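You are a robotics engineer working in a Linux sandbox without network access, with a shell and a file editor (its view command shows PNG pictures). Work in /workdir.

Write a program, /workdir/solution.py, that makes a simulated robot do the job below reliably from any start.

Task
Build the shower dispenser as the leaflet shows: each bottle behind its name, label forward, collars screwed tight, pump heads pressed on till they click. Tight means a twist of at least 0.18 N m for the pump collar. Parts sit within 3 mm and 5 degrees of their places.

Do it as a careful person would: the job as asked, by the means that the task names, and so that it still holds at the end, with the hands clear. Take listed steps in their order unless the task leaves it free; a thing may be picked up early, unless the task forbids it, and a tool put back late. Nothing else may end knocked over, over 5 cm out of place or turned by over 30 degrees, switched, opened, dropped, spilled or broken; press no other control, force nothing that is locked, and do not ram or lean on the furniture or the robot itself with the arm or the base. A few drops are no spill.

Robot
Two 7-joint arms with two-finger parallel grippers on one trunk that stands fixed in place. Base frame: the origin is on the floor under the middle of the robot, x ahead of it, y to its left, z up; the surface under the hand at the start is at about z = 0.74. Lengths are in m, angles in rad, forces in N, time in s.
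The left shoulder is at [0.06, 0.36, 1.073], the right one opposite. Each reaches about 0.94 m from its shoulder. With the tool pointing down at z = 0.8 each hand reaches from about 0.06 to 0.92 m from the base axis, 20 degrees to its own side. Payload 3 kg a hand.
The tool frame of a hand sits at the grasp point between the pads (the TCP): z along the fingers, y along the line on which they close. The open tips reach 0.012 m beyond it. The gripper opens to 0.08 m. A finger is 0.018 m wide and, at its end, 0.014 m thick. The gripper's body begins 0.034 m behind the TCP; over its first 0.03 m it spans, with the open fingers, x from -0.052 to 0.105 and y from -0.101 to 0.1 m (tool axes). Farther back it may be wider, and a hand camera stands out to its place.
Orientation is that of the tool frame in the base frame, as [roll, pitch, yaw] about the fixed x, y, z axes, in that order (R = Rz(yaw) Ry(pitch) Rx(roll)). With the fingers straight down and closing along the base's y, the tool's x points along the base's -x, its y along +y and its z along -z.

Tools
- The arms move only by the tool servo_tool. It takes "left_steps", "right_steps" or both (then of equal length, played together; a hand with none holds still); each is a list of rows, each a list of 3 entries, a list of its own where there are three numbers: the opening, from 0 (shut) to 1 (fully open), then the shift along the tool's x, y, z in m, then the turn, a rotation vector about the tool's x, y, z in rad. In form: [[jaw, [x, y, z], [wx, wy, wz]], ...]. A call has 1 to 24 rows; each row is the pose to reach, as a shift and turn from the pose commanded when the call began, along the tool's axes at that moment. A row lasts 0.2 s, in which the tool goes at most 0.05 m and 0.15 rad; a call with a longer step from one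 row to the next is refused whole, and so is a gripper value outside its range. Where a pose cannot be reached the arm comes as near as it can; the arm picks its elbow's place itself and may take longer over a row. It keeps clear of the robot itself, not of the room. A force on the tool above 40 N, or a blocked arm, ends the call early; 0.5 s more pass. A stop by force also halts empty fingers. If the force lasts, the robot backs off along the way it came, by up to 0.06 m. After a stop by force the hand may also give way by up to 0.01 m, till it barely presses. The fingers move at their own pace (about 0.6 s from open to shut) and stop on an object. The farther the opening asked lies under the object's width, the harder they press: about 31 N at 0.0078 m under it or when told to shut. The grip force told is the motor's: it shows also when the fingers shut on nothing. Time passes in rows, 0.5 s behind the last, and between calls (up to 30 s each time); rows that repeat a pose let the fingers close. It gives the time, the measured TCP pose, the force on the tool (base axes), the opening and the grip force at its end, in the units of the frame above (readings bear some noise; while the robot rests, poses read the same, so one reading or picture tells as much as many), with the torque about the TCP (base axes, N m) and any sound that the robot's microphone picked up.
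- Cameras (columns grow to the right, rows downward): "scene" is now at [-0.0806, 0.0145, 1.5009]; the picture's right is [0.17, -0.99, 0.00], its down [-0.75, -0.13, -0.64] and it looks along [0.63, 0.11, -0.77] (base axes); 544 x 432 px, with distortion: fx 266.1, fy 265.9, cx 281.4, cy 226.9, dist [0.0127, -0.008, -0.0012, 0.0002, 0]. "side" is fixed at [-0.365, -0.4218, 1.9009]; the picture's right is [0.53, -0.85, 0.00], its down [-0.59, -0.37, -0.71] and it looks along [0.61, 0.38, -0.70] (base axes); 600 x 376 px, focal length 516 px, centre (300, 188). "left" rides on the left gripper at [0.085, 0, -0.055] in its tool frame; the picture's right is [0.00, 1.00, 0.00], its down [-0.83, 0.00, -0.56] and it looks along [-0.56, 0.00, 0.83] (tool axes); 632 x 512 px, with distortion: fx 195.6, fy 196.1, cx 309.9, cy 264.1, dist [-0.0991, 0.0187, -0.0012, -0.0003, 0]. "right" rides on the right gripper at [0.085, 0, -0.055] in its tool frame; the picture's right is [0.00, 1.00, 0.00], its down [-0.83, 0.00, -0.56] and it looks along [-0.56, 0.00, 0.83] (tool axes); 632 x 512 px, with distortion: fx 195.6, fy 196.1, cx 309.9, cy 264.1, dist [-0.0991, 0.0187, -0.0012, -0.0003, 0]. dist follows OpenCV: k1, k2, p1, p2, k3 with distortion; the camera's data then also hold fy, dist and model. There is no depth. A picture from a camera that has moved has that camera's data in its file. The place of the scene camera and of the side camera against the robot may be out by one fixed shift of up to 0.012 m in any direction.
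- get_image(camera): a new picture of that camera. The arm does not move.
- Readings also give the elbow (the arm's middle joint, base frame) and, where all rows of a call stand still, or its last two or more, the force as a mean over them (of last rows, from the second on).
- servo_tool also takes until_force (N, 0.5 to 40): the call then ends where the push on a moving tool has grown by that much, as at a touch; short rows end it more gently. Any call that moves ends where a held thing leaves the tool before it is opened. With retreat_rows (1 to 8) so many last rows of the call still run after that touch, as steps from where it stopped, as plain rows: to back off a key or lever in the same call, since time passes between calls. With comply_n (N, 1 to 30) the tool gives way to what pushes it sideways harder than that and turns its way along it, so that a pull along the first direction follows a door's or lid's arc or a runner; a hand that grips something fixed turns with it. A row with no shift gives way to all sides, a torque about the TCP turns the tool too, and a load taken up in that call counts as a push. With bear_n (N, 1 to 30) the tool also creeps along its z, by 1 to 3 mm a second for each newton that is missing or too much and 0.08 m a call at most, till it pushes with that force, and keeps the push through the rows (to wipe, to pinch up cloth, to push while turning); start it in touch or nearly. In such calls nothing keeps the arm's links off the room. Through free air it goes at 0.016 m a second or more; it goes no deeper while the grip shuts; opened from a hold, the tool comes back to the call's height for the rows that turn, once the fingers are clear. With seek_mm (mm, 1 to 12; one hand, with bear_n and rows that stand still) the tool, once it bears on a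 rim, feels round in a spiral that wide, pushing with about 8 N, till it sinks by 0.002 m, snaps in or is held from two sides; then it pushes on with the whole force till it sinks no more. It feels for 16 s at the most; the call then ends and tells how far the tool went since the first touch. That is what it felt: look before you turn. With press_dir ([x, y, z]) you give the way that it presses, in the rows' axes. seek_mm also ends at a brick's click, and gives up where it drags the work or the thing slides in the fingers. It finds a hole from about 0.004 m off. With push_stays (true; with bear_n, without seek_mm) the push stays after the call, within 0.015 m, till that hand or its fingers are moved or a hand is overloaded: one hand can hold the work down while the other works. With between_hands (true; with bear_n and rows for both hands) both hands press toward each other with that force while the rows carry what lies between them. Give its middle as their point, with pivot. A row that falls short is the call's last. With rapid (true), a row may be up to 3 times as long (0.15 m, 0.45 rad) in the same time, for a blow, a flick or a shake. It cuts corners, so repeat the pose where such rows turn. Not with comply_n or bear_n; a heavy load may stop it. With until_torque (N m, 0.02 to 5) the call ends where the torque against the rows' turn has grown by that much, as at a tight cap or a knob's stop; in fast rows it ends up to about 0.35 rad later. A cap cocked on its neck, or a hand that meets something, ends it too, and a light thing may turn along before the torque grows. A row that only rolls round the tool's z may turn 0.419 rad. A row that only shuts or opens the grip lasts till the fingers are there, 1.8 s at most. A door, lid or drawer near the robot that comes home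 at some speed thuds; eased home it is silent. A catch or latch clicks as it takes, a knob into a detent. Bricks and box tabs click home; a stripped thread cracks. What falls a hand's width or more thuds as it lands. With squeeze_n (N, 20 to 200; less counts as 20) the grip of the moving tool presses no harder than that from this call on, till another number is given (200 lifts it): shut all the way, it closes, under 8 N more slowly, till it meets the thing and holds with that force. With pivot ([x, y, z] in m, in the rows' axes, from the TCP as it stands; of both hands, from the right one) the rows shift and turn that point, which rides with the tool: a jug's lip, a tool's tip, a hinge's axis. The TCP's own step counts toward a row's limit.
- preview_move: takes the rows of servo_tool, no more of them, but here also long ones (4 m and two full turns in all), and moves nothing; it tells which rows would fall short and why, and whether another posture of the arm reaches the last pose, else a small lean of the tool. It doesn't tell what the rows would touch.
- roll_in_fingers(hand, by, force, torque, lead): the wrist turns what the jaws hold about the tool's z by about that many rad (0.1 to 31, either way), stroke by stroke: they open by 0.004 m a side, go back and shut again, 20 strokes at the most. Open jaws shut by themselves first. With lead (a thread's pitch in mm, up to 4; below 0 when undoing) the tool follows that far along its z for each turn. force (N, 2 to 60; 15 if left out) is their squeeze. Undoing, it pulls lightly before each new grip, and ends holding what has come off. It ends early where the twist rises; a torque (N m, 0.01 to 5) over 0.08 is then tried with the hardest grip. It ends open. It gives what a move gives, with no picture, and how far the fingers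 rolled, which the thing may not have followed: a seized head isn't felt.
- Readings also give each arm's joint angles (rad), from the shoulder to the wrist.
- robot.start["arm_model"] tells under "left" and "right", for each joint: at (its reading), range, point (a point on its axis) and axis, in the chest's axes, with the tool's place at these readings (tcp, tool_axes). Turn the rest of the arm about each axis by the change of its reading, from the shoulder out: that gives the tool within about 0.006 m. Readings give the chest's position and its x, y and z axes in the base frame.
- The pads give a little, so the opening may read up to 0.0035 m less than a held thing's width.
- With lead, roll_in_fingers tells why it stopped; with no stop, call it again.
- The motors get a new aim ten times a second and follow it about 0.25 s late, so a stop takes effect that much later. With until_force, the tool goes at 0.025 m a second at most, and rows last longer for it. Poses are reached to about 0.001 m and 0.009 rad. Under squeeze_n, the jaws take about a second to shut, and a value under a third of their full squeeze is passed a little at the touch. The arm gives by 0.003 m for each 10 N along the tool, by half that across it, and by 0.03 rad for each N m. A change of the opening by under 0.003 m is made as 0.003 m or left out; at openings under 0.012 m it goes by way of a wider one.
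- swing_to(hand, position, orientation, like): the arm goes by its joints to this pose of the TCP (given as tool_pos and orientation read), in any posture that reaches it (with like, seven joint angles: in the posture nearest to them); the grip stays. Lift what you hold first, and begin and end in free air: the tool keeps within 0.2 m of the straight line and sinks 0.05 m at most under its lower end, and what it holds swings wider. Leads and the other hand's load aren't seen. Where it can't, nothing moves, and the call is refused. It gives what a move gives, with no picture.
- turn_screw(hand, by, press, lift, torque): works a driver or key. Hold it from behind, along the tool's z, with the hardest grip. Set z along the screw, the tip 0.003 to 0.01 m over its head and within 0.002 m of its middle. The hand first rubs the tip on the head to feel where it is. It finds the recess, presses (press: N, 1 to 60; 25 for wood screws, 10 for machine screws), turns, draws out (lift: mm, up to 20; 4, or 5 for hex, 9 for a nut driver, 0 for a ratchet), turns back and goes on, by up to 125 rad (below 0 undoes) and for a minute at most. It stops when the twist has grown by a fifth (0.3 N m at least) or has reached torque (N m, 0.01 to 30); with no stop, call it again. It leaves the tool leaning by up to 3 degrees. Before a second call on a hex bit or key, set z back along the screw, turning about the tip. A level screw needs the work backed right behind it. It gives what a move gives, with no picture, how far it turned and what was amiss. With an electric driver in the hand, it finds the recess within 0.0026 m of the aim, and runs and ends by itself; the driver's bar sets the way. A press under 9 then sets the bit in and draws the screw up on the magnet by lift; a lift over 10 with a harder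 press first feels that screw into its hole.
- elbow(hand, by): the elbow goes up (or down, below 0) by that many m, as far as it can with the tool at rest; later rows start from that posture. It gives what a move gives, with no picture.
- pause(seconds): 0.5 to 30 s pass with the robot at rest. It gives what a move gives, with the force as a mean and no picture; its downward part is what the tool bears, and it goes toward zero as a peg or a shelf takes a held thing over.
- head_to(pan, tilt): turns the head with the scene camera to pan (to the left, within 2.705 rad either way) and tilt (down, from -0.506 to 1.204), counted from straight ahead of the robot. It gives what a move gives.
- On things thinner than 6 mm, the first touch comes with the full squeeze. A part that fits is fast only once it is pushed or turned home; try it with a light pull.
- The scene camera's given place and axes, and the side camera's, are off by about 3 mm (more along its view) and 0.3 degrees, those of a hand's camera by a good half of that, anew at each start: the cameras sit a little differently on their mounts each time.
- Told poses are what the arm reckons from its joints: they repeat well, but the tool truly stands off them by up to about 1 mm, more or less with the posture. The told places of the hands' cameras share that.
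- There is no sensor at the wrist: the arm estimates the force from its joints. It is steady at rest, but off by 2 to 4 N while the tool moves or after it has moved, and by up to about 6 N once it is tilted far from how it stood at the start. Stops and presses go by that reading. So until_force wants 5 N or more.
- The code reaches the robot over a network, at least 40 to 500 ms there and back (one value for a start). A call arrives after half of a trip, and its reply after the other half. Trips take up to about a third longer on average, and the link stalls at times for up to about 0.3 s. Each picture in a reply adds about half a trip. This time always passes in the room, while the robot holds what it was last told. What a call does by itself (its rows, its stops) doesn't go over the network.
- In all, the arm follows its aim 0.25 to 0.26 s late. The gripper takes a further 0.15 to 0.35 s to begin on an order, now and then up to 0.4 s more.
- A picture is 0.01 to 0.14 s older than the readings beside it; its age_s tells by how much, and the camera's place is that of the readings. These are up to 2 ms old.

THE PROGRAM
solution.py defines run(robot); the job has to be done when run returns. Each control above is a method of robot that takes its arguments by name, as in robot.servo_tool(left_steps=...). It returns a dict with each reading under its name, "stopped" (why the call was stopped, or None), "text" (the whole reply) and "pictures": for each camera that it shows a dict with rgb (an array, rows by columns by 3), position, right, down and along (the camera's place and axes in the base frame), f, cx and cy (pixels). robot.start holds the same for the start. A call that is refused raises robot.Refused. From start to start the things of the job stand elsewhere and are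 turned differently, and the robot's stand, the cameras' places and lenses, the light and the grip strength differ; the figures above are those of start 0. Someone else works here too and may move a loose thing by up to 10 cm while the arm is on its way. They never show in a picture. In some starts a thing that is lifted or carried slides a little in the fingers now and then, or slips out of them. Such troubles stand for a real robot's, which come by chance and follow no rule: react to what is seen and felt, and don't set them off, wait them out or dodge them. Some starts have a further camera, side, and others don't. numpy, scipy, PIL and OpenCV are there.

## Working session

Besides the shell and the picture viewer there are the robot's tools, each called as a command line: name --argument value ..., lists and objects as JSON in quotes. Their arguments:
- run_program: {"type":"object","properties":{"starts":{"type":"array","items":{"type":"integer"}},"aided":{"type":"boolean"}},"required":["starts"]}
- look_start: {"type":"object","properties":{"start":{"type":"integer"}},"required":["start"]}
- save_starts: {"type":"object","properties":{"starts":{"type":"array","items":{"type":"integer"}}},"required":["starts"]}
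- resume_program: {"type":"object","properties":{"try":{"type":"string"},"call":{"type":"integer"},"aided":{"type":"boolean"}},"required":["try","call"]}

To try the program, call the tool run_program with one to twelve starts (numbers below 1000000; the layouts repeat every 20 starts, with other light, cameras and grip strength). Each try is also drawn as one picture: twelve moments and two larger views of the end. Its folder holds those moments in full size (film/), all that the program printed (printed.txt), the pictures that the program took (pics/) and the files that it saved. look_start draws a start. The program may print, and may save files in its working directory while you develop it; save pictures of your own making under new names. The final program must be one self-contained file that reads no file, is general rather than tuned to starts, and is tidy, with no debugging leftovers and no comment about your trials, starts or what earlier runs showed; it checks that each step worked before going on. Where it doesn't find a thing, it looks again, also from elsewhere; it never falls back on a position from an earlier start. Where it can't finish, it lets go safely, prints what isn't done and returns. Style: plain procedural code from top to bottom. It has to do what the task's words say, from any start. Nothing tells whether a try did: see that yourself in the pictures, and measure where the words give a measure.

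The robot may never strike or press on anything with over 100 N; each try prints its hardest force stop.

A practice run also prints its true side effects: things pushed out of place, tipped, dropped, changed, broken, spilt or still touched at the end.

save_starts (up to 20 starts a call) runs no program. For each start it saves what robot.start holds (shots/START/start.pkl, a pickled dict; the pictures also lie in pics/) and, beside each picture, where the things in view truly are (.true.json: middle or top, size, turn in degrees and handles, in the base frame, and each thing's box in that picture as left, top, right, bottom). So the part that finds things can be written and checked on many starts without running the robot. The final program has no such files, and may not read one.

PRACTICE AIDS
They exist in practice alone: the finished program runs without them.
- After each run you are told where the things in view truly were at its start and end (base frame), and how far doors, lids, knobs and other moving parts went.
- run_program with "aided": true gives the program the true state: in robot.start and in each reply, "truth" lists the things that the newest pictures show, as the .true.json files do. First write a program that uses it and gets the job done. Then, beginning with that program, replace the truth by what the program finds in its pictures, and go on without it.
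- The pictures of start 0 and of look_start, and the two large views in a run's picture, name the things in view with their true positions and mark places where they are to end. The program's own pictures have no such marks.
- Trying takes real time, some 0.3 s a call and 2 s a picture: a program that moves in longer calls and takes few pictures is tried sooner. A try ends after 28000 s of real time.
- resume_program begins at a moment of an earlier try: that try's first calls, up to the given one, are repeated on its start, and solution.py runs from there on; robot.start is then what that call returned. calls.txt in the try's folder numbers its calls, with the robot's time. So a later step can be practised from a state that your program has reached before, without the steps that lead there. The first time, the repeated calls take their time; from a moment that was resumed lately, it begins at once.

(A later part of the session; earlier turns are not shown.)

run_program --starts '[1010,1011,1012,1013,1014,1015,1016,1017,1018,1019,1022,1024]'

```text
start 1010: the program ran to its end; ended at 1125 s after 562 calls; force stops 0; side effects: none; picture: runs/046_start1010/film.png
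truly, at the start (base frame, m): locking bar middle [0.52, 0.15, 0.764], turned -90.0 degrees; square shampoo bottle middle [0.62, 0.4, 0.81], turned -90.0 degrees; dispenser pump middle [0.72, -0.03, 0.808], turned -90.0 degrees; square conditioner bottle middle [0.731, 0.328, 0.81], turned 77.0 degrees; dispenser pump middle [0.72, -0.09, 0.808], turned -90.0 degrees; square shower gel bottle middle [0.72, 0.44, 0.81], turned -90.0 degrees; dispenser pump middle [0.72, -0.15, 0.808], turned -90.0 degrees; pump collar middle [0.63, -0.025, 0.759], turned -90.0 degrees; pump head middle [0.536, -0.025, 0.761], turned -90.0 degrees; pump collar middle [0.63, -0.091, 0.759], turned -90.0 degrees; pump head middle [0.565, -0.108, 0.761], turned 97.0 degrees; pump collar middle [0.641, -0.172, 0.759], turned -120.0 degrees; pump head middle [0.54, -0.167, 0.761], turned -94.0 degrees; letter flap of flat 8 middle [0.492, -0.446, 1.04], turned to -0.0 degrees (shut 0.0, open 80.0); letter box door of flat 8 middle [0.492, -0.446, 1.007], turned to 0.0 degrees (shut 0.0, open 88.0); letter box door of flat 6 middle [0.492, -0.446, 1.132], turned to 0.0 degrees (shut 0.0, open 88.0)
truly, at the end (base frame, m): locking bar middle [0.66, 0.15, 0.858], turned -90.0 degrees; square shampoo bottle middle [0.661, 0.219, 0.817], turned -90.0 degrees; dispenser pump middle [0.661, 0.218, 0.851], turned -36.0 degrees; square conditioner bottle middle [0.661, 0.15, 0.817], turned -90.0 degrees; dispenser pump middle [0.66, 0.15, 0.851], turned -10.0 degrees; square shower gel bottle middle [0.661, 0.083, 0.817], turned -90.0 degrees; dispenser pump middle [0.661, 0.083, 0.851], turned -41.0 degrees; pump collar middle [0.661, 0.219, 0.873], turned -65.0 degrees; pump head middle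 [0.652, 0.218, 0.904], turned -89.0 degrees; pump collar middle [0.661, 0.15, 0.873], turned -50.0 degrees; pump head middle [0.652, 0.083, 0.904], turned -90.0 degrees; pump collar middle [0.661, 0.083, 0.873], turned -110.0 degrees; pump head middle [0.652, 0.15, 0.904], turned -89.0 degrees; letter flap of flat 8 middle [0.492, -0.446, 1.04], turned to -0.0 degrees (shut 0.0, open 80.0); letter box door of flat 8 middle [0.492, -0.446, 1.007], turned to 0.0 degrees (shut 0.0, open 88.0); letter box door of flat 6 middle [0.492, -0.446, 1.132], turned to 0.0 degrees (shut 0.0, open 88.0)
truly, parts that move: letter flap of flat 8 turns from 0 (shut) to 80 (open) degrees: -0 at the start, -0 to -0 on the way, -0 at the end; letter box door of flat 8 turns from 0 (shut) to 88 (open) degrees: 0 at the start, 0 to 0 on the way, 0 at the end; letter box door of flat 6 turns from 0 (shut) to 88 (open) degrees: 0 at the start, 0 to 0 on the way, 0 at the end; letter box lock of flat 7 turns from 0 (shut) to 90 (open) degrees: 0 at the start, 0 to 0 on the way, 0 at the end; letter flap of flat 7 turns from 0 (shut) to 80 (open) degrees: -0 at the start, -0 to -0 on the way, -0 at the end; letter box door of flat 7 turns from 0 (shut) to 88 (open) degrees: 0 at the start, 0 to 0 on the way, 0 at the end
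The dispenser is built.

start 1011: the program ran to its end; ended at 922 s after 498 calls; force stops 0; side effects: none; picture: runs/046_start1011/film.png
truly, at the start (base frame, m): locking bar middle [0.52, 0.1, 0.764], turned -90.0 degrees; square shampoo bottle middle [0.624, 0.316, 0.81], turned -69.0 degrees; dispenser pump middle [0.72, -0.08, 0.808], turned -90.0 degrees; square conditioner bottle middle [0.701, 0.282, 0.81], turned -113.0 degrees; dispenser pump middle [0.72, -0.14, 0.808], turned -90.0 degrees; square shower gel bottle middle [0.706, 0.368, 0.81], turned -146.0 degrees; dispenser pump middle [0.72, -0.2, 0.808], turned -90.0 degrees; pump collar middle [0.63, -0.075, 0.759], turned -90.0 degrees; pump head middle [0.536, -0.075, 0.761], turned -90.0 degrees; pump collar middle [0.63, -0.141, 0.759], turned -90.0 degrees; pump head middle [0.536, -0.141, 0.761], turned -90.0 degrees; pump collar middle [0.63, -0.207, 0.759], turned -90.0 degrees; pump head middle [0.536, -0.207, 0.761], turned -90.0 degrees; letter box door of flat 6 middle [0.492, -0.496, 1.132], turned to 0.0 degrees (shut 0.0, open 88.0); letter flap of flat 8 middle [0.492, -0.496, 1.04], turned to -0.0 degrees (shut 0.0, open 80.0); letter box door of flat 8 middle [0.492, -0.496, 1.007], turned to 0.0 degrees (shut 0.0, open 88.0)
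truly, at the end (base frame, m): locking bar middle [0.66, 0.1, 0.858], turned -90.0 degrees; square shampoo bottle middle [0.661, 0.169, 0.817], turned -90.0 degrees; dispenser pump middle [0.661, 0.169, 0.851], turned -88.0 degrees; square conditioner bottle middle [0.661, 0.101, 0.817], turned -90.0 degrees; dispenser pump middle [0.661, 0.101, 0.851], turned -90.0 degrees; square shower gel bottle middle [0.661, 0.033, 0.817], turned -90.0 degrees; dispenser pump middle [0.661, 0.033, 0.851], turned -40.0 degrees; pump collar middle [0.661, 0.169, 0.873], turned -81.0 degrees; pump head middle [0.652, 0.101, 0.904], turned -90.0 degrees; pump collar middle [0.661, 0.033, 0.873], turned -61.0 degrees; pump head middle [0.652, 0.169, 0.904], turned -91.0 degrees; pump collar middle [0.661, 0.101, 0.873], turned -77.0 degrees; pump head middle [0.652, 0.033, 0.904], turned -90.0 degrees; letter flap of flat 8 middle [0.492, -0.496, 1.04], turned to -0.0 degrees (shut 0.0, open 80.0); letter box door of flat 8 middle [0.492, -0.496, 1.007], turned to 0.0 degrees (shut 0.0, open 88.0); letter box door of flat 6 middle [0.492, -0.496, 1.132], turned to 0.0 degrees (shut 0.0, open 88.0)
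truly, parts that move: letter box door of flat 6 turns from 0 (shut) to 88 (open) degrees: 0 at the start, 0 to 0 on the way, 0 at the end; letter flap of flat 8 turns from 0 (shut) to 80 (open) degrees: -0 at the start, -0 to -0 on the way, -0 at the end; letter box door of flat 8 turns from 0 (shut) to 88 (open) degrees: 0 at the start, 0 to 0 on the way, 0 at the end; letter box door of flat 7 turns from 0 (shut) to 88 (open) degrees: 0 at the start, 0 to 0 on the way, 0 at the end; letter flap of flat 7 turns from 0 (shut) to 80 (open) degrees: -0 at the start, -0 to -0 on the way, -0 at the end; letter flap of flat 6 turns from 0 (shut) to 80 (open) degrees: -0 at the start, -0 to -0 on the way, -0 at the end; letter box door of flat 5 turns from 0 (shut) to 88 (open) degrees: 0 at the start, 0 to 0 on the way, 0 at the end
The dispenser is built.

start 1012: the program ran to its end; ended at 844 s after 496 calls; force stops 0; side effects: none; picture: runs/046_start1012/film.png
truly, at the start (base frame, m): locking bar middle [0.47, 0.05, 0.764], turned -90.0 degrees; square shampoo bottle middle [0.57, 0.3, 0.81], turned -90.0 degrees; dispenser pump middle [0.67, -0.13, 0.808], turned -90.0 degrees; square conditioner bottle middle [0.67, 0.23, 0.81], turned -90.0 degrees; dispenser pump middle [0.67, -0.19, 0.808], turned -90.0 degrees; square shower gel bottle middle [0.67, 0.34, 0.81], turned -90.0 degrees; dispenser pump middle [0.67, -0.25, 0.808], turned -90.0 degrees; pump collar middle [0.58, -0.125, 0.759], turned -90.0 degrees; pump head middle [0.486, -0.125, 0.761], turned -90.0 degrees; pump collar middle [0.593, -0.185, 0.759], turned -156.0 degrees; pump head middle [0.498, -0.171, 0.761], turned -124.0 degrees; pump collar middle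 [0.58, -0.257, 0.759], turned -90.0 degrees; pump head middle [0.486, -0.257, 0.761], turned -90.0 degrees; letter box door of flat 6 middle [0.442, -0.546, 1.132], turned to 0.0 degrees (shut 0.0, open 88.0); letter flap of flat 8 middle [0.442, -0.546, 1.04], turned to -0.0 degrees (shut 0.0, open 80.0); letter flap of flat 6 middle [0.442, -0.546, 1.165], turned to -0.0 degrees (shut 0.0, open 80.0)
truly, at the end (base frame, m): locking bar middle [0.61, 0.05, 0.858], turned -90.0 degrees; square shampoo bottle middle [0.611, 0.119, 0.817], turned -90.0 degrees; dispenser pump middle [0.611, 0.119, 0.851], turned -100.0 degrees; square conditioner bottle middle [0.611, 0.051, 0.817], turned -90.0 degrees; dispenser pump middle [0.611, 0.051, 0.851], turned -87.0 degrees; square shower gel bottle middle [0.611, -0.017, 0.817], turned -90.0 degrees; dispenser pump middle [0.611, -0.017, 0.851], turned -92.0 degrees; pump collar middle [0.611, -0.017, 0.873], turned -85.0 degrees; pump head middle [0.602, -0.017, 0.904], turned -90.0 degrees; pump collar middle [0.611, 0.051, 0.873], turned -128.0 degrees; pump head middle [0.602, 0.05, 0.904], turned -89.0 degrees; pump collar middle [0.611, 0.119, 0.873], turned -92.0 degrees; pump head middle [0.603, 0.119, 0.904], turned -90.0 degrees; letter flap of flat 8 middle [0.442, -0.546, 1.04], turned to -0.0 degrees (shut 0.0, open 80.0); letter box door of flat 8 middle [0.442, -0.546, 1.007], turned to 0.0 degrees (shut 0.0, open 88.0); letter box door of flat 6 middle [0.442, -0.546, 1.132], turned to 0.0 degrees (shut 0.0, open 88.0)
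truly, parts that move: letter box door of flat 6 turns from 0 (shut) to 88 (open) degrees: 0 at the start, 0 to 0 on the way, 0 at the end; letter flap of flat 8 turns from 0 (shut) to 80 (open) degrees: -0 at the start, -0 to -0 on the way, -0 at the end; letter flap of flat 6 turns from 0 (shut) to 80 (open) degrees: -0 at the start, -0 to -0 on the way, -0 at the end; letter box lock of flat 7 turns from 0 (shut) to 90 (open) degrees: 0 at the start, 0 to 0 on the way, 0 at the end; letter flap of flat 7 turns from 0 (shut) to 80 (open) degrees: -0 at the start, -0 to -0 on the way, -0 at the end; letter box door of flat 8 turns from 0 (shut) to 88 (open) degrees: 0 at the start, 0 to 0 on the way, 0 at the end; letter box door of flat 7 turns from 0 (shut) to 88 (open) degrees: 0 at the start, 0 to 0 on the way, 0 at the end
The dispenser is built.

start 1013: the program ran to its end; ended at 830 s after 515 calls; force stops 0; side effects: none; picture: runs/046_start1013/film.png
truly, at the start (base frame, m): locking bar middle [0.57, 0.05, 0.764], turned -90.0 degrees; square shampoo bottle middle [0.67, 0.3, 0.81], turned -90.0 degrees; dispenser pump middle [0.77, -0.13, 0.808], turned -90.0 degrees; square conditioner bottle middle [0.77, 0.23, 0.81], turned -90.0 degrees; dispenser pump middle [0.77, -0.19, 0.808], turned -90.0 degrees; square shower gel bottle middle [0.758, 0.331, 0.81], turned 162.0 degrees; dispenser pump middle [0.77, -0.25, 0.808], turned -90.0 degrees; pump collar middle [0.68, -0.125, 0.759], turned -90.0 degrees; pump head middle [0.615, -0.102, 0.761], turned 139.0 degrees; pump collar middle [0.68, -0.191, 0.759], turned -90.0 degrees; pump head middle [0.586, -0.191, 0.761], turned -90.0 degrees; pump collar middle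 [0.693, -0.272, 0.759], turned -60.0 degrees; pump head middle [0.586, -0.257, 0.761], turned -90.0 degrees; letter box door of flat 6 middle [0.542, -0.546, 1.132], turned to 0.0 degrees (shut 0.0, open 88.0); letter flap of flat 8 middle [0.542, -0.546, 1.04], turned to -0.0 degrees (shut 0.0, open 80.0); letter box door of flat 8 middle [0.542, -0.546, 1.007], turned to 0.0 degrees (shut 0.0, open 88.0)
truly, at the end (base frame, m): locking bar middle [0.71, 0.05, 0.858], turned -90.0 degrees; square shampoo bottle middle [0.711, 0.118, 0.817], turned -90.0 degrees; dispenser pump middle [0.711, -0.018, 0.851], turned -89.0 degrees; square conditioner bottle middle [0.711, 0.051, 0.817], turned -90.0 degrees; dispenser pump middle [0.71, 0.119, 0.851], turned -87.0 degrees; square shower gel bottle middle [0.711, -0.017, 0.817], turned -90.0 degrees; dispenser pump middle [0.71, 0.05, 0.851], turned -90.0 degrees; pump collar middle [0.711, -0.017, 0.873], turned -81.0 degrees; pump head middle [0.702, -0.018, 0.904], turned -91.0 degrees; pump collar middle [0.711, 0.051, 0.873], turned -92.0 degrees; pump head middle [0.702, 0.05, 0.904], turned -90.0 degrees; pump collar middle [0.711, 0.118, 0.873], turned -50.0 degrees; pump head middle [0.702, 0.119, 0.904], turned -90.0 degrees; letter flap of flat 8 middle [0.542, -0.546, 1.04], turned to -0.0 degrees (shut 0.0, open 80.0); letter box door of flat 8 middle [0.542, -0.546, 1.007], turned to 0.0 degrees (shut 0.0, open 88.0); letter box door of flat 6 middle [0.542, -0.546, 1.132], turned to 0.0 degrees (shut 0.0, open 88.0)
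truly, parts that move: letter box door of flat 6 turns from 0 (shut) to 88 (open) degrees: 0 at the start, 0 to 0 on the way, 0 at the end; letter flap of flat 8 turns from 0 (shut) to 80 (open) degrees: -0 at the start, -0 to -0 on the way, -0 at the end; letter box door of flat 8 turns from 0 (shut) to 88 (open) degrees: 0 at the start, 0 to 0 on the way, 0 at the end; letter box lock of flat 7 turns from 0 (shut) to 90 (open) degrees: 0 at the start, 0 to 0 on the way, 0 at the end; letter flap of flat 7 turns from 0 (shut) to 80 (open) degrees: -0 at the start, -0 to -0 on the way, -0 at the end; letter box door of flat 7 turns from 0 (shut) to 88 (open) degrees: 0 at the start, 0 to 0 on the way, 0 at the end
The dispenser is built.

start 1014: the program ran to its end; ended at 795 s after 485 calls; force stops 0; side effects: none; picture: runs/046_start1014/film.png
truly, at the start (base frame, m): locking bar middle [0.47, 0.05, 0.764], turned -90.0 degrees; square shampoo bottle middle [0.56, 0.296, 0.81], turned 127.0 degrees; dispenser pump middle [0.67, -0.13, 0.808], turned -90.0 degrees; square conditioner bottle middle [0.67, 0.23, 0.81], turned -90.0 degrees; dispenser pump middle [0.67, -0.19, 0.808], turned -90.0 degrees; square shower gel bottle middle [0.67, 0.34, 0.81], turned -90.0 degrees; dispenser pump middle [0.67, -0.25, 0.808], turned -90.0 degrees; pump collar middle [0.575, -0.141, 0.759], turned 86.0 degrees; pump head middle [0.486, -0.125, 0.761], turned -90.0 degrees; pump collar middle [0.58, -0.191, 0.759], turned -90.0 degrees; pump head middle [0.515, -0.179, 0.761], turned 103.0 degrees; pump collar middle [0.575, -0.264, 0.759], turned -173.0 degrees; pump head middle [0.486, -0.257, 0.761], turned -90.0 degrees; dispenser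 caddy middle [0.61, 0.05, 0.817], turned -90.0 degrees; letter box door of flat 6 middle [0.442, -0.546, 1.132], turned to 0.0 degrees (shut 0.0, open 88.0); letter flap of flat 6 middle [0.442, -0.546, 1.165], turned to -0.0 degrees (shut 0.0, open 80.0)
truly, at the end (base frame, m): locking bar middle [0.611, 0.05, 0.858], turned -90.0 degrees; square shampoo bottle middle [0.611, 0.119, 0.817], turned -90.0 degrees; dispenser pump middle [0.611, 0.118, 0.851], turned -96.0 degrees; square conditioner bottle middle [0.611, 0.051, 0.817], turned -90.0 degrees; dispenser pump middle [0.61, 0.051, 0.851], turned -91.0 degrees; square shower gel bottle middle [0.611, -0.017, 0.817], turned -91.0 degrees; dispenser pump middle [0.61, -0.017, 0.851], turned -92.0 degrees; pump collar middle [0.611, -0.017, 0.873], turned 93.0 degrees; pump head middle [0.602, 0.051, 0.904], turned -89.0 degrees; pump collar middle [0.611, 0.051, 0.873], turned -71.0 degrees; pump head middle [0.601, -0.017, 0.904], turned -92.0 degrees; pump collar middle [0.611, 0.119, 0.873], turned -171.0 degrees; pump head middle [0.602, 0.118, 0.904], turned -90.0 degrees; letter flap of flat 8 middle [0.442, -0.546, 1.04], turned to -0.0 degrees (shut 0.0, open 80.0); letter box door of flat 8 middle [0.442, -0.546, 1.007], turned to 0.0 degrees (shut 0.0, open 88.0); letter box door of flat 6 middle [0.442, -0.546, 1.132], turned to 0.0 degrees (shut 0.0, open 88.0)
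truly, parts that move: letter box door of flat 6 turns from 0 (shut) to 88 (open) degrees: 0 at the start, 0 to 0 on the way, 0 at the end; letter flap of flat 6 turns from 0 (shut) to 80 (open) degrees: -0 at the start, -0 to -0 on the way, -0 at the end; letter flap of flat 8 turns from 0 (shut) to 80 (open) degrees: -0 at the start, -0 to -0 on the way, -0 at the end; letter box lock of flat 7 turns from 0 (shut) to 90 (open) degrees: 0 at the start, 0 to 0 on the way, 0 at the end; letter flap of flat 7 turns from 0 (shut) to 80 (open) degrees: -0 at the start, -0 to -0 on the way, -0 at the end; letter box door of flat 8 turns from 0 (shut) to 88 (open) degrees: 0 at the start, 0 to 0 on the way, 0 at the end; letter box door of flat 7 turns from 0 (shut) to 88 (open) degrees: 0 at the start, 0 to 0 on the way, 0 at the end
The dispenser is built.

start 1015: the program ran to its end; ended at 806 s after 488 calls; force stops 0; side effects: none; picture: runs/046_start1015/film.png
truly, at the start (base frame, m): locking bar middle [0.52, 0.05, 0.764], turned -90.0 degrees; square shampoo bottle middle [0.62, 0.3, 0.81], turned -90.0 degrees; dispenser pump middle [0.72, -0.13, 0.808], turned -90.0 degrees; square conditioner bottle middle [0.72, 0.23, 0.81], turned -90.0 degrees; dispenser pump middle [0.72, -0.19, 0.808], turned -90.0 degrees; square shower gel bottle middle [0.72, 0.34, 0.81], turned -90.0 degrees; dispenser pump middle [0.72, -0.25, 0.808], turned -90.0 degrees; pump collar middle [0.643, -0.13, 0.759], turned 5.0 degrees; pump head middle [0.536, -0.125, 0.761], turned -90.0 degrees; pump collar middle [0.63, -0.191, 0.759], turned -90.0 degrees; pump head middle [0.536, -0.191, 0.761], turned -90.0 degrees; pump collar middle [0.63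, -0.257, 0.759], turned -90.0 degrees; pump head middle [0.536, -0.257, 0.761], turned -90.0 degrees; dispenser caddy middle [0.66, 0.05, 0.817], turned -90.0 degrees; letter flap of flat 8 middle [0.492, -0.546, 1.04], turned to -0.0 degrees (shut 0.0, open 80.0); letter box door of flat 6 middle [0.492, -0.546, 1.132], turned to 0.0 degrees (shut 0.0, open 88.0)
truly, at the end (base frame, m): locking bar middle [0.661, 0.05, 0.858], turned -90.0 degrees; square shampoo bottle middle [0.661, 0.119, 0.817], turned -90.0 degrees; dispenser pump middle [0.66, -0.017, 0.851], turned -87.0 degrees; square conditioner bottle middle [0.661, 0.051, 0.817], turned -90.0 degrees; dispenser pump middle [0.66, 0.119, 0.851], turned -89.0 degrees; square shower gel bottle middle [0.661, -0.017, 0.817], turned -90.0 degrees; dispenser pump middle [0.662, 0.051, 0.851], turned -81.0 degrees; pump collar middle [0.661, -0.017, 0.873], turned 12.0 degrees; pump head middle [0.651, -0.017, 0.904], turned -90.0 degrees; pump collar middle [0.661, 0.051, 0.873], turned -101.0 degrees; pump head middle [0.653, 0.051, 0.904], turned -90.0 degrees; pump collar middle [0.661, 0.119, 0.873], turned -106.0 degrees; pump head middle [0.652, 0.119, 0.904], turned -90.0 degrees; letter flap of flat 8 middle [0.492, -0.546, 1.04], turned to -0.0 degrees (shut 0.0, open 80.0); letter box door of flat 8 middle [0.492, -0.546, 1.007], turned to 0.0 degrees (shut 0.0, open 88.0); letter box door of flat 6 middle [0.492, -0.546, 1.132], turned to 0.0 degrees (shut 0.0, open 88.0)
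truly, parts that move: letter flap of flat 8 turns from 0 (shut) to 80 (open) degrees: -0 at the start, -0 to -0 on the way, -0 at the end; letter box door of flat 6 turns from 0 (shut) to 88 (open) degrees: 0 at the start, 0 to 0 on the way, 0 at the end; letter box lock of flat 5 turns from 0 (shut) to 90 (open) degrees: 0 at the start, 0 to 0 on the way, 0 at the end; letter flap of flat 7 turns from 0 (shut) to 80 (open) degrees: -0 at the start, -0 to -0 on the way, -0 at the end; letter box door of flat 8 turns from 0 (shut) to 88 (open) degrees: 0 at the start, 0 to 0 on the way, 0 at the end; letter box door of flat 7 turns from 0 (shut) to 88 (open) degrees: 0 at the start, 0 to 0 on the way, 0 at the end; letter box lock of flat 7 turns from 0 (shut) to 90 (open) degrees: 0 at the start, 0 to 0 on the way, 0 at the end
The dispenser is built.

start 1016: the program ran to its end; ended at 1168 s after 657 calls; force stops 0; side effects: none; picture: runs/046_start1016/film.png
truly, at the start (base frame, m): locking bar middle [0.57, 0.1, 0.764], turned -90.0 degrees; square shampoo bottle middle [0.67, 0.35, 0.81], turned -90.0 degrees; dispenser pump middle [0.77, -0.08, 0.808], turned -90.0 degrees; square conditioner bottle middle [0.77, 0.28, 0.81], turned -90.0 degrees; dispenser pump middle [0.77, -0.14, 0.808], turned -90.0 degrees; square shower gel bottle middle [0.771, 0.375, 0.81], turned -144.0 degrees; dispenser pump middle [0.77, -0.2, 0.808], turned -90.0 degrees; pump collar middle [0.688, -0.057, 0.759], turned 66.0 degrees; pump head middle [0.592, -0.066, 0.761], turned 2.0 degrees; pump collar middle [0.68, -0.141, 0.759], turned -90.0 degrees; pump head middle [0.586, -0.141, 0.761], turned -90.0 degrees; pump collar middle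 [0.68, -0.207, 0.759], turned -90.0 degrees; pump head middle [0.586, -0.207, 0.761], turned -90.0 degrees; letter flap of flat 8 middle [0.542, -0.496, 1.04], turned to -0.0 degrees (shut 0.0, open 80.0); letter box door of flat 6 middle [0.542, -0.496, 1.132], turned to 0.0 degrees (shut 0.0, open 88.0); letter box door of flat 8 middle [0.542, -0.496, 1.007], turned to 0.0 degrees (shut 0.0, open 88.0)
truly, at the end (base frame, m): locking bar middle [0.71, 0.1, 0.858], turned -90.0 degrees; square shampoo bottle middle [0.711, 0.168, 0.817], turned -90.0 degrees; dispenser pump middle [0.711, 0.1, 0.851], turned -100.0 degrees; square conditioner bottle middle [0.71, 0.1, 0.817], turned -90.0 degrees; dispenser pump middle [0.711, 0.168, 0.851], turned -47.0 degrees; square shower gel bottle middle [0.71, 0.032, 0.817], turned -91.0 degrees; dispenser pump middle [0.71, 0.032, 0.851], turned -31.0 degrees; pump collar middle [0.71, 0.032, 0.873], turned 80.0 degrees; pump head middle [0.702, 0.032, 0.904], turned -90.0 degrees; pump collar middle [0.711, 0.168, 0.873], turned -35.0 degrees; pump head middle [0.702, 0.168, 0.904], turned -90.0 degrees; pump collar middle [0.71, 0.1, 0.873], turned -62.0 degrees; pump head middle [0.702, 0.1, 0.904], turned -91.0 degrees; letter flap of flat 8 middle [0.542, -0.496, 1.04], turned to -0.0 degrees (shut 0.0, open 80.0); letter box door of flat 8 middle [0.542, -0.496, 1.007], turned to 0.0 degrees (shut 0.0, open 88.0); letter box door of flat 6 middle [0.542, -0.496, 1.132], turned to 0.0 degrees (shut 0.0, open 88.0)
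truly, parts that move: letter flap of flat 8 turns from 0 (shut) to 80 (open) degrees: -0 at the start, -0 to -0 on the way, -0 at the end; letter box door of flat 6 turns from 0 (shut) to 88 (open) degrees: 0 at the start, 0 to 0 on the way, 0 at the end; letter box door of flat 8 turns from 0 (shut) to 88 (open) degrees: 0 at the start, 0 to 0 on the way, 0 at the end; letter box lock of flat 7 turns from 0 (shut) to 90 (open) degrees: 0 at the start, 0 to 0 on the way, 0 at the end; letter flap of flat 7 turns from 0 (shut) to 80 (open) degrees: -0 at the start, -0 to -0 on the way, -0 at the end; letter box door of flat 7 turns from 0 (shut) to 88 (open) degrees: 0 at the start, 0 to 0 on the way, 0 at the end
The dispenser is built.

start 1017: the program ran to its end; ended at 1154 s after 612 calls; force stops 0; side effects: none; picture: runs/046_start1017/film.png
truly, at the start (base frame, m): locking bar middle [0.47, 0.0, 0.764], turned -90.0 degrees; square shampoo bottle middle [0.57, 0.25, 0.81], turned -90.0 degrees; dispenser pump middle [0.67, -0.18, 0.808], turned -90.0 degrees; square conditioner bottle middle [0.67, 0.18, 0.81], turned -90.0 degrees; dispenser pump middle [0.67, -0.24, 0.808], turned -90.0 degrees; square shower gel bottle middle [0.67, 0.29, 0.81], turned -90.0 degrees; dispenser pump middle [0.67, -0.3, 0.808], turned -90.0 degrees; pump collar middle [0.562, -0.191, 0.759], turned -87.0 degrees; pump head middle [0.486, -0.175, 0.761], turned -90.0 degrees; pump collar middle [0.58, -0.241, 0.759], turned -90.0 degrees; pump head middle [0.485, -0.243, 0.761], turned 19.0 degrees; pump collar middle [0.58, -0.307, 0.759], turned -90.0 degrees; pump head middle [0.486, -0.307, 0.761], turned -90.0 degrees; letter flap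 of flat 8 middle [0.442, -0.596, 1.04], turned to -0.0 degrees (shut 0.0, open 80.0); letter box door of flat 8 middle [0.442, -0.596, 1.007], turned to 0.0 degrees (shut 0.0, open 88.0); letter box door of flat 6 middle [0.442, -0.596, 1.132], turned to 0.0 degrees (shut 0.0, open 88.0)
truly, at the end (base frame, m): locking bar middle [0.611, 0.0, 0.858], turned -90.0 degrees; square shampoo bottle middle [0.611, 0.069, 0.817], turned -90.0 degrees; dispenser pump middle [0.61, -0.068, 0.851], turned -83.0 degrees; square conditioner bottle middle [0.611, 0.001, 0.817], turned -90.0 degrees; dispenser pump middle [0.611, 0.069, 0.851], turned -88.0 degrees; square shower gel bottle middle [0.61, -0.068, 0.817], turned -92.0 degrees; dispenser pump middle [0.611, 0.001, 0.851], turned -95.0 degrees; pump collar middle [0.61, -0.068, 0.873], turned -76.0 degrees; pump head middle [0.602, 0.069, 0.904], turned -90.0 degrees; pump collar middle [0.611, 0.001, 0.873], turned -66.0 degrees; pump head middle [0.602, 0.001, 0.904], turned -90.0 degrees; pump collar middle [0.611, 0.069, 0.873], turned -85.0 degrees; pump head middle [0.583, -0.251, 0.761], turned -103.0 degrees; letter flap of flat 8 middle [0.442, -0.596, 1.04], turned to -0.0 degrees (shut 0.0, open 80.0); letter box door of flat 8 middle [0.442, -0.596, 1.007], turned to 0.0 degrees (shut 0.0, open 88.0); letter box door of flat 6 middle [0.442, -0.596, 1.132], turned to 0.0 degrees (shut 0.0, open 88.0)
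truly, parts that move: letter flap of flat 8 turns from 0 (shut) to 80 (open) degrees: -0 at the start, -0 to -0 on the way, -0 at the end; letter box door of flat 8 turns from 0 (shut) to 88 (open) degrees: 0 at the start, 0 to 0 on the way, 0 at the end; letter box door of flat 6 turns from 0 (shut) to 88 (open) degrees: 0 at the start, 0 to 0 on the way, 0 at the end; letter box lock of flat 7 turns from 0 (shut) to 90 (open) degrees: 0 at the start, 0 to 0 on the way, 0 at the end; letter flap of flat 7 turns from 0 (shut) to 80 (open) degrees: -0 at the start, -0 to -0 on the way, -0 at the end; letter box door of flat 7 turns from 0 (shut) to 88 (open) degrees: 0 at the start, 0 to 0 on the way, 0 at the end
Stopped: there is no room to take the head. Not done: pump heads.

start 1018: the program ran to its end; ended at 886 s after 519 calls; force stops 0; side effects: none; picture: runs/046_start1018/film.png
truly, at the start (base frame, m): locking bar middle [0.47, -0.05, 0.764], turned -90.0 degrees; square shampoo bottle middle [0.57, 0.2, 0.81], turned -90.0 degrees; dispenser pump middle [0.67, -0.23, 0.808], turned -90.0 degrees; square conditioner bottle middle [0.67, 0.13, 0.81], turned -90.0 degrees; dispenser pump middle [0.67, -0.29, 0.808], turned -90.0 degrees; square shower gel bottle middle [0.686, 0.236, 0.81], turned -179.0 degrees; dispenser pump middle [0.67, -0.35, 0.808], turned -90.0 degrees; pump collar middle [0.58, -0.225, 0.759], turned -90.0 degrees; pump head middle [0.486, -0.225, 0.761], turned -90.0 degrees; pump collar middle [0.58, -0.291, 0.759], turned -90.0 degrees; pump head middle [0.486, -0.291, 0.761], turned -90.0 degrees; pump collar middle [0.576, -0.376, 0.759], turned 164.0 degrees; pump head middle [0.506, -0.362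, 0.761], turned 164.0 degrees; letter flap of flat 8 middle [0.442, -0.646, 1.04], turned to -0.0 degrees (shut 0.0, open 80.0); letter box door of flat 8 middle [0.442, -0.646, 1.007], turned to 0.0 degrees (shut 0.0, open 88.0); dispenser caddy middle [0.61, -0.05, 0.817], turned -90.0 degrees
truly, at the end (base frame, m): locking bar middle [0.61, -0.05, 0.858], turned -90.0 degrees; square shampoo bottle middle [0.611, 0.019, 0.817], turned -90.0 degrees; dispenser pump middle [0.61, -0.117, 0.851], turned -91.0 degrees; square conditioner bottle middle [0.611, -0.049, 0.817], turned -90.0 degrees; dispenser pump middle [0.611, 0.018, 0.851], turned -90.0 degrees; square shower gel bottle middle [0.611, -0.118, 0.817], turned -91.0 degrees; dispenser pump middle [0.611, -0.049, 0.851], turned -93.0 degrees; pump collar middle [0.611, -0.118, 0.873], turned -91.0 degrees; pump head middle [0.603, -0.049, 0.904], turned -90.0 degrees; pump collar middle [0.611, -0.049, 0.873], turned -103.0 degrees; pump head middle [0.602, 0.018, 0.904], turned -90.0 degrees; pump collar middle [0.611, 0.019, 0.873], turned 153.0 degrees; pump head middle [0.602, -0.117, 0.904], turned -91.0 degrees; letter flap of flat 8 middle [0.442, -0.646, 1.04], turned to -0.0 degrees (shut 0.0, open 80.0); letter box door of flat 8 middle [0.442, -0.646, 1.007], turned to 0.0 degrees (shut 0.0, open 88.0); letter box door of flat 6 middle [0.442, -0.646, 1.132], turned to 0.0 degrees (shut 0.0, open 88.0)
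truly, parts that move: letter flap of flat 8 turns from 0 (shut) to 80 (open) degrees: -0 at the start, -0 to -0 on the way, -0 at the end; letter box door of flat 8 turns from 0 (shut) to 88 (open) degrees: 0 at the start, 0 to 0 on the way, 0 at the end; letter box door of flat 6 turns from 0 (shut) to 88 (open) degrees: 0 at the start, 0 to 0 on the way, 0 at the end; letter box door of flat 7 turns from 0 (shut) to 88 (open) degrees: 0 at the start, 0 to 0 on the way, 0 at the end; letter box door of flat 5 turns from 0 (shut) to 88 (open) degrees: 0 at the start, 0 to 0 on the way, 0 at the end; letter flap of flat 5 turns from 0 (shut) to 80 (open) degrees: -0 at the start, -0 to -0 on the way, -0 at the end; letter box lock of flat 8 turns from 0 (shut) to 90 (open) degrees: 0 at the start, 0 to 0 on the way, 0 at the end
The dispenser is built.

start 1019: the program ran to its end; ended at 1023 s after 630 calls; force stops 0; side effects: none; picture: runs/046_start1019/film.png
truly, at the start (base frame, m): locking bar middle [0.47, 0.15, 0.764], turned -90.0 degrees; square shampoo bottle middle [0.57, 0.4, 0.81], turned -90.0 degrees; dispenser pump middle [0.67, -0.03, 0.808], turned -90.0 degrees; square conditioner bottle middle [0.67, 0.33, 0.81], turned -90.0 degrees; dispenser pump middle [0.67, -0.09, 0.808], turned -90.0 degrees; square shower gel bottle middle [0.657, 0.42, 0.81], turned 39.0 degrees; dispenser pump middle [0.67, -0.15, 0.808], turned -90.0 degrees; pump collar middle [0.586, -0.043, 0.759], turned -94.0 degrees; pump head middle [0.486, -0.025, 0.761], turned -90.0 degrees; pump collar middle [0.58, -0.091, 0.759], turned -90.0 degrees; pump head middle [0.486, -0.091, 0.761], turned -90.0 degrees; pump collar middle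 [0.58, -0.157, 0.759], turned -90.0 degrees; pump head middle [0.486, -0.157, 0.761], turned -90.0 degrees; letter box lock of flat 5 middle [0.612, -0.46, 1.115], turned to 0.0 degrees (shut 0.0, open 90.0); letter flap of flat 7 middle [0.712, -0.446, 1.04], turned to -0.0 degrees (shut 0.0, open 80.0); letter box door of flat 5 middle [0.712, -0.446, 1.132], turned to 0.0 degrees (shut 0.0, open 88.0)
truly, at the end (base frame, m): locking bar middle [0.61, 0.15, 0.858], turned -90.0 degrees; square shampoo bottle middle [0.611, 0.218, 0.817], turned -90.0 degrees; dispenser pump middle [0.611, 0.217, 0.851], turned -46.0 degrees; square conditioner bottle middle [0.611, 0.151, 0.817], turned -90.0 degrees; dispenser pump middle [0.61, 0.151, 0.851], turned -94.0 degrees; square shower gel bottle middle [0.611, 0.083, 0.817], turned -90.0 degrees; dispenser pump middle [0.61, 0.083, 0.851], turned -55.0 degrees; pump collar middle [0.611, 0.151, 0.873], turned -105.0 degrees; pump head middle [0.602, 0.217, 0.904], turned -88.0 degrees; pump collar middle [0.611, 0.083, 0.873], turned -42.0 degrees; pump head middle [0.601, 0.151, 0.904], turned -90.0 degrees; pump collar middle [0.611, 0.218, 0.873], turned -83.0 degrees; pump head middle [0.602, 0.083, 0.904], turned -90.0 degrees; letter flap of flat 8 middle [0.442, -0.446, 1.04], turned to -0.0 degrees (shut 0.0, open 80.0); letter box door of flat 8 middle [0.442, -0.446, 1.007], turned to 0.0 degrees (shut 0.0, open 88.0); letter box door of flat 6 middle [0.442, -0.446, 1.132], turned to 0.0 degrees (shut 0.0, open 88.0)
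truly, parts that move: letter box lock of flat 5 turns from 0 (shut) to 90 (open) degrees: 0 at the start, 0 to 0 on the way, 0 at the end; letter flap of flat 7 turns from 0 (shut) to 80 (open) degrees: -0 at the start, -0 to -0 on the way, -0 at the end; letter box door of flat 5 turns from 0 (shut) to 88 (open) degrees: 0 at the start, 0 to 0 on the way, 0 at the end; letter box lock of flat 7 turns from 0 (shut) to 90 (open) degrees: 0 at the start, 0 to 0 on the way, 0 at the end; letter flap of flat 8 turns from 0 (shut) to 80 (open) degrees: -0 at the start, -0 to -0 on the way, -0 at the end; letter box door of flat 8 turns from 0 (shut) to 88 (open) degrees: 0 at the start, 0 to 0 on the way, 0 at the end; letter box door of flat 6 turns from 0 (shut) to 88 (open) degrees: 0 at the start, 0 to 0 on the way, 0 at the end; letter box door of flat 7 turns from 0 (shut) to 88 (open) degrees: 0 at the start, 0 to 0 on the way, 0 at the end
The dispenser is built.

start 1022: the program ran to its end; ended at 936 s after 503 calls; force stops 0; side effects: none; picture: runs/046_start1022/film.png
truly, at the start (base frame, m): locking bar middle [0.62, 0.05, 0.764], turned -90.0 degrees; square shampoo bottle middle [0.72, 0.3, 0.81], turned -90.0 degrees; dispenser pump middle [0.82, -0.13, 0.808], turned -90.0 degrees; square conditioner bottle middle [0.82, 0.23, 0.81], turned -90.0 degrees; dispenser pump middle [0.82, -0.19, 0.808], turned -90.0 degrees; square shower gel bottle middle [0.832, 0.355, 0.81], turned 2.0 degrees; dispenser pump middle [0.82, -0.25, 0.808], turned -90.0 degrees; pump collar middle [0.73, -0.125, 0.759], turned -90.0 degrees; pump head middle [0.636, -0.125, 0.761], turned -90.0 degrees; pump collar middle [0.739, -0.184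, 0.759], turned -84.0 degrees; pump head middle [0.636, -0.191, 0.761], turned -90.0 degrees; pump collar middle [0.739, -0.274, 0.759], turned -63.0 degrees; pump head middle [0.636, -0.257, 0.761], turned -90.0 degrees; letter box lock of flat 6 middle [0.492, -0.56, 1.115], turned to 0.0 degrees (shut 0.0, open 90.0); letter box door of flat 6 middle [0.592, -0.546, 1.132], turned to 0.0 degrees (shut 0.0, open 88.0); letter flap of flat 8 middle [0.592, -0.546, 1.04], turned to -0.0 degrees (shut 0.0, open 80.0)
truly, at the end (base frame, m): locking bar middle [0.76, 0.05, 0.858], turned -90.0 degrees; square shampoo bottle middle [0.761, 0.118, 0.817], turned -90.0 degrees; dispenser pump middle [0.761, -0.018, 0.851], turned -112.0 degrees; square conditioner bottle middle [0.761, 0.05, 0.817], turned -90.0 degrees; dispenser pump middle [0.761, 0.119, 0.851], turned -79.0 degrees; square shower gel bottle middle [0.76, -0.018, 0.817], turned -90.0 degrees; dispenser pump middle [0.761, 0.051, 0.851], turned -92.0 degrees; pump collar middle [0.76, -0.018, 0.873], turned -84.0 degrees; pump head middle [0.752, 0.119, 0.904], turned -89.0 degrees; pump collar middle [0.761, 0.05, 0.873], turned -52.0 degrees; pump head middle [0.752, -0.017, 0.904], turned -91.0 degrees; pump collar middle [0.761, 0.118, 0.873], turned -47.0 degrees; pump head middle [0.752, 0.051, 0.904], turned -91.0 degrees; letter flap of flat 8 middle [0.592, -0.546, 1.04], turned to -0.0 degrees (shut 0.0, open 80.0); letter box door of flat 8 middle [0.592, -0.546, 1.007], turned to 0.0 degrees (shut 0.0, open 88.0); letter box door of flat 6 middle [0.592, -0.546, 1.132], turned to 0.0 degrees (shut 0.0, open 88.0)
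truly, parts that move: letter box lock of flat 6 turns from 0 (shut) to 90 (open) degrees: 0 at the start, 0 to 0 on the way, 0 at the end; letter box door of flat 6 turns from 0 (shut) to 88 (open) degrees: 0 at the start, 0 to 0 on the way, 0 at the end; letter flap of flat 8 turns from 0 (shut) to 80 (open) degrees: -0 at the start, -0 to -0 on the way, -0 at the end; letter box door of flat 7 turns from 0 (shut) to 88 (open) degrees: 0 at the start, 0 to 0 on the way, 0 at the end; letter box door of flat 8 turns from 0 (shut) to 88 (open) degrees: 0 at the start, 0 to 0 on the way, 0 at the end; letter box lock of flat 8 turns from 0 (shut) to 90 (open) degrees: 0 at the start, 0 to 0 on the way, 0 at the end
The dispenser is built.

start 1024: the program ran to its end; ended at 866 s after 555 calls; force stops 0; side effects: none; picture: runs/046_start1024/film.png
truly, at the start (base frame, m): locking bar middle [0.62, 0.0, 0.764], turned -90.0 degrees; square shampoo bottle middle [0.706, 0.239, 0.81], turned 178.0 degrees; dispenser pump middle [0.82, -0.18, 0.808], turned -90.0 degrees; square conditioner bottle middle [0.82, 0.18, 0.81], turned -90.0 degrees; dispenser pump middle [0.82, -0.24, 0.808], turned -90.0 degrees; square shower gel bottle middle [0.82, 0.29, 0.81], turned -90.0 degrees; dispenser pump middle [0.82, -0.3, 0.808], turned -90.0 degrees; pump collar middle [0.73, -0.175, 0.759], turned -90.0 degrees; pump head middle [0.641, -0.155, 0.761], turned -90.0 degrees; pump collar middle [0.73, -0.241, 0.759], turned -90.0 degrees; pump head middle [0.636, -0.241, 0.761], turned -90.0 degrees; pump collar middle [0.73, -0.307, 0.759], turned -90.0 degrees; pump head middle [0.636, -0.307, 0.761], turned -90.0 degrees; letter box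 door of flat 8 middle [0.592, -0.596, 1.007], turned to 0.0 degrees (shut 0.0, open 88.0); letter flap of flat 8 middle [0.592, -0.596, 1.04], turned to -0.0 degrees (shut 0.0, open 80.0); letter box lock of flat 8 middle [0.492, -0.61, 0.99], turned to 0.0 degrees (shut 0.0, open 90.0)
truly, at the end (base frame, m): locking bar middle [0.761, 0.0, 0.858], turned -90.0 degrees; square shampoo bottle middle [0.761, 0.068, 0.817], turned -90.0 degrees; dispenser pump middle [0.76, -0.068, 0.851], turned -63.0 degrees; square conditioner bottle middle [0.76, 0.0, 0.817], turned -91.0 degrees; dispenser pump middle [0.761, 0.068, 0.851], turned -75.0 degrees; square shower gel bottle middle [0.76, -0.068, 0.817], turned -92.0 degrees; dispenser pump middle [0.76, 0.001, 0.851], turned -90.0 degrees; pump collar middle [0.76, -0.068, 0.873], turned -83.0 degrees; pump head middle [0.641, -0.155, 0.761], turned -90.0 degrees; pump collar middle [0.76, 0.0, 0.873], turned -107.0 degrees; pump head middle [0.752, 0.0, 0.905], turned -90.0 degrees; pump collar middle [0.761, 0.068, 0.873], turned -96.0 degrees; pump head middle [0.752, 0.068, 0.904], turned -90.0 degrees; letter flap of flat 8 middle [0.592, -0.596, 1.04], turned to -0.0 degrees (shut 0.0, open 80.0); letter box door of flat 8 middle [0.592, -0.596, 1.007], turned to 0.0 degrees (shut 0.0, open 88.0); letter box door of flat 6 middle [0.592, -0.596, 1.132], turned to 0.0 degrees (shut 0.0, open 88.0)
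truly, parts that move: letter box door of flat 8 turns from 0 (shut) to 88 (open) degrees: 0 at the start, 0 to 0 on the way, 0 at the end; letter flap of flat 8 turns from 0 (shut) to 80 (open) degrees: -0 at the start, -0 to -0 on the way, -0 at the end; letter box lock of flat 8 turns from 0 (shut) to 90 (open) degrees: 0 at the start, 0 to 0 on the way, 0 at the end; letter flap of flat 7 turns from 0 (shut) to 80 (open) degrees: -0 at the start, -0 to -0 on the way, -0 at the end; letter box door of flat 6 turns from 0 (shut) to 88 (open) degrees: 0 at the start, 0 to 0 on the way, 0 at the end; letter box door of flat 7 turns from 0 (shut) to 88 (open) degrees: 0 at the start, 0 to 0 on the way, 0 at the end; letter box door of flat 5 turns from 0 (shut) to 88 (open) degrees: 0 at the start, 0 to 0 on the way, 0 at the end; letter flap of flat 5 turns from 0 (shut) to 80 (open) degrees: -0 at the start, -0 to -0 on the way, -0 at the end
Stopped: a pump head is out of reach. Not done: pump heads.
```

```bash
cd /workdir && ls && wc -l src/*.py && ls -d */046_* 2>/dev/null | head -20; cat tmp/sumd.sh; cat tmp/sum.py | head -60
```

```text
build.sh
pics
runs
shots
solution.py
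src
start0
tmp
   150 src/a_base.py
   265 src/aided1.py
   138 src/b_shapes.py
   265 src/c_vision.py
   198 src/d_parts.py
   136 src/dev.py
   288 src/e_plan.py
   140 src/f_move.py
   490 src/g_steps.py
   127 src/v0.py
  2197 total
runs/046_start1010
runs/046_start1011
runs/046_start1012
runs/046_start1013
runs/046_start1014
runs/046_start1015
runs/046_start1016
runs/046_start1017
runs/046_start1018
runs/046_start1019
runs/046_start1022
runs/046_start1024
python3 /workdir/tmp/sum.py "$1" | grep -v "LOSE\|INJECTED\|locate\|thud\|clicks 0\|NOTE DROP\|RELAY" | sed 's/ cpu.*//; s/ err \[.*//; s/NOTE //' | cut -c1-120 | awk '{k=$0; sub(/^.*#[0-9]+ /,"",k); if (c[k]++<2 || /=====/) print; if (/=====/) delete c}'
import sys,glob,re
import numpy as np
for d in sorted(sum([glob.glob('/workdir/runs/'+p) for p in sys.argv[1:]],[])):
    try: lines=open(d+'/log.txt').read().splitlines()
    except: continue
    print('=====',d.split('/')[-1],lines[-1].strip()[:60])
    cur='';tw=[];tilt=[];clicks=0
    for l in lines:
        if '== install' in l: cur=' '.join(l.split('== install ')[1].split()[:2])
        m=re.search(r'twist (-?[\d.]+) (\S*)',l)
        if m and 'stroke' in l: tw.append(m.group(1).replace('0.','.')+('*' if m.group(2) else ''))
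        elif tw and 'seen' in l: print('    tw',cur,' '.join(tw)); tw=[]
        if 'HEARD' in l and 'snap' in l: clicks+=1; continue
        if any(k in l for k in('TROUBLE','NOTE','HEARD','LOSE','RELAY','NOT YET','LOST','Error','Traceback')): print('  [%s]'%cur,l.strip()[:150])
        if 'locate' in l and cur and l.count("'")==2: print('  [%s]'%cur,l.strip()[:150])
        m=re.search(r'held change \[(.*?)\] \[(.*?)\]',l)
        if m:
            a,b=[np.array(x.split(),float) for x in m.groups()]
            if np.linalg.norm(a)>1.5 or np.linalg.norm(b)>3: print('  [%s]'%cur,l.strip()[:150])
        m=re.search(r'INSTALLED (\w+).*true tilt (\d+)',l)
        if m and int(m.group(2))>1: print('  [%s]'%cur,l.strip()[:150])
    print('    clicks',clicks)
```

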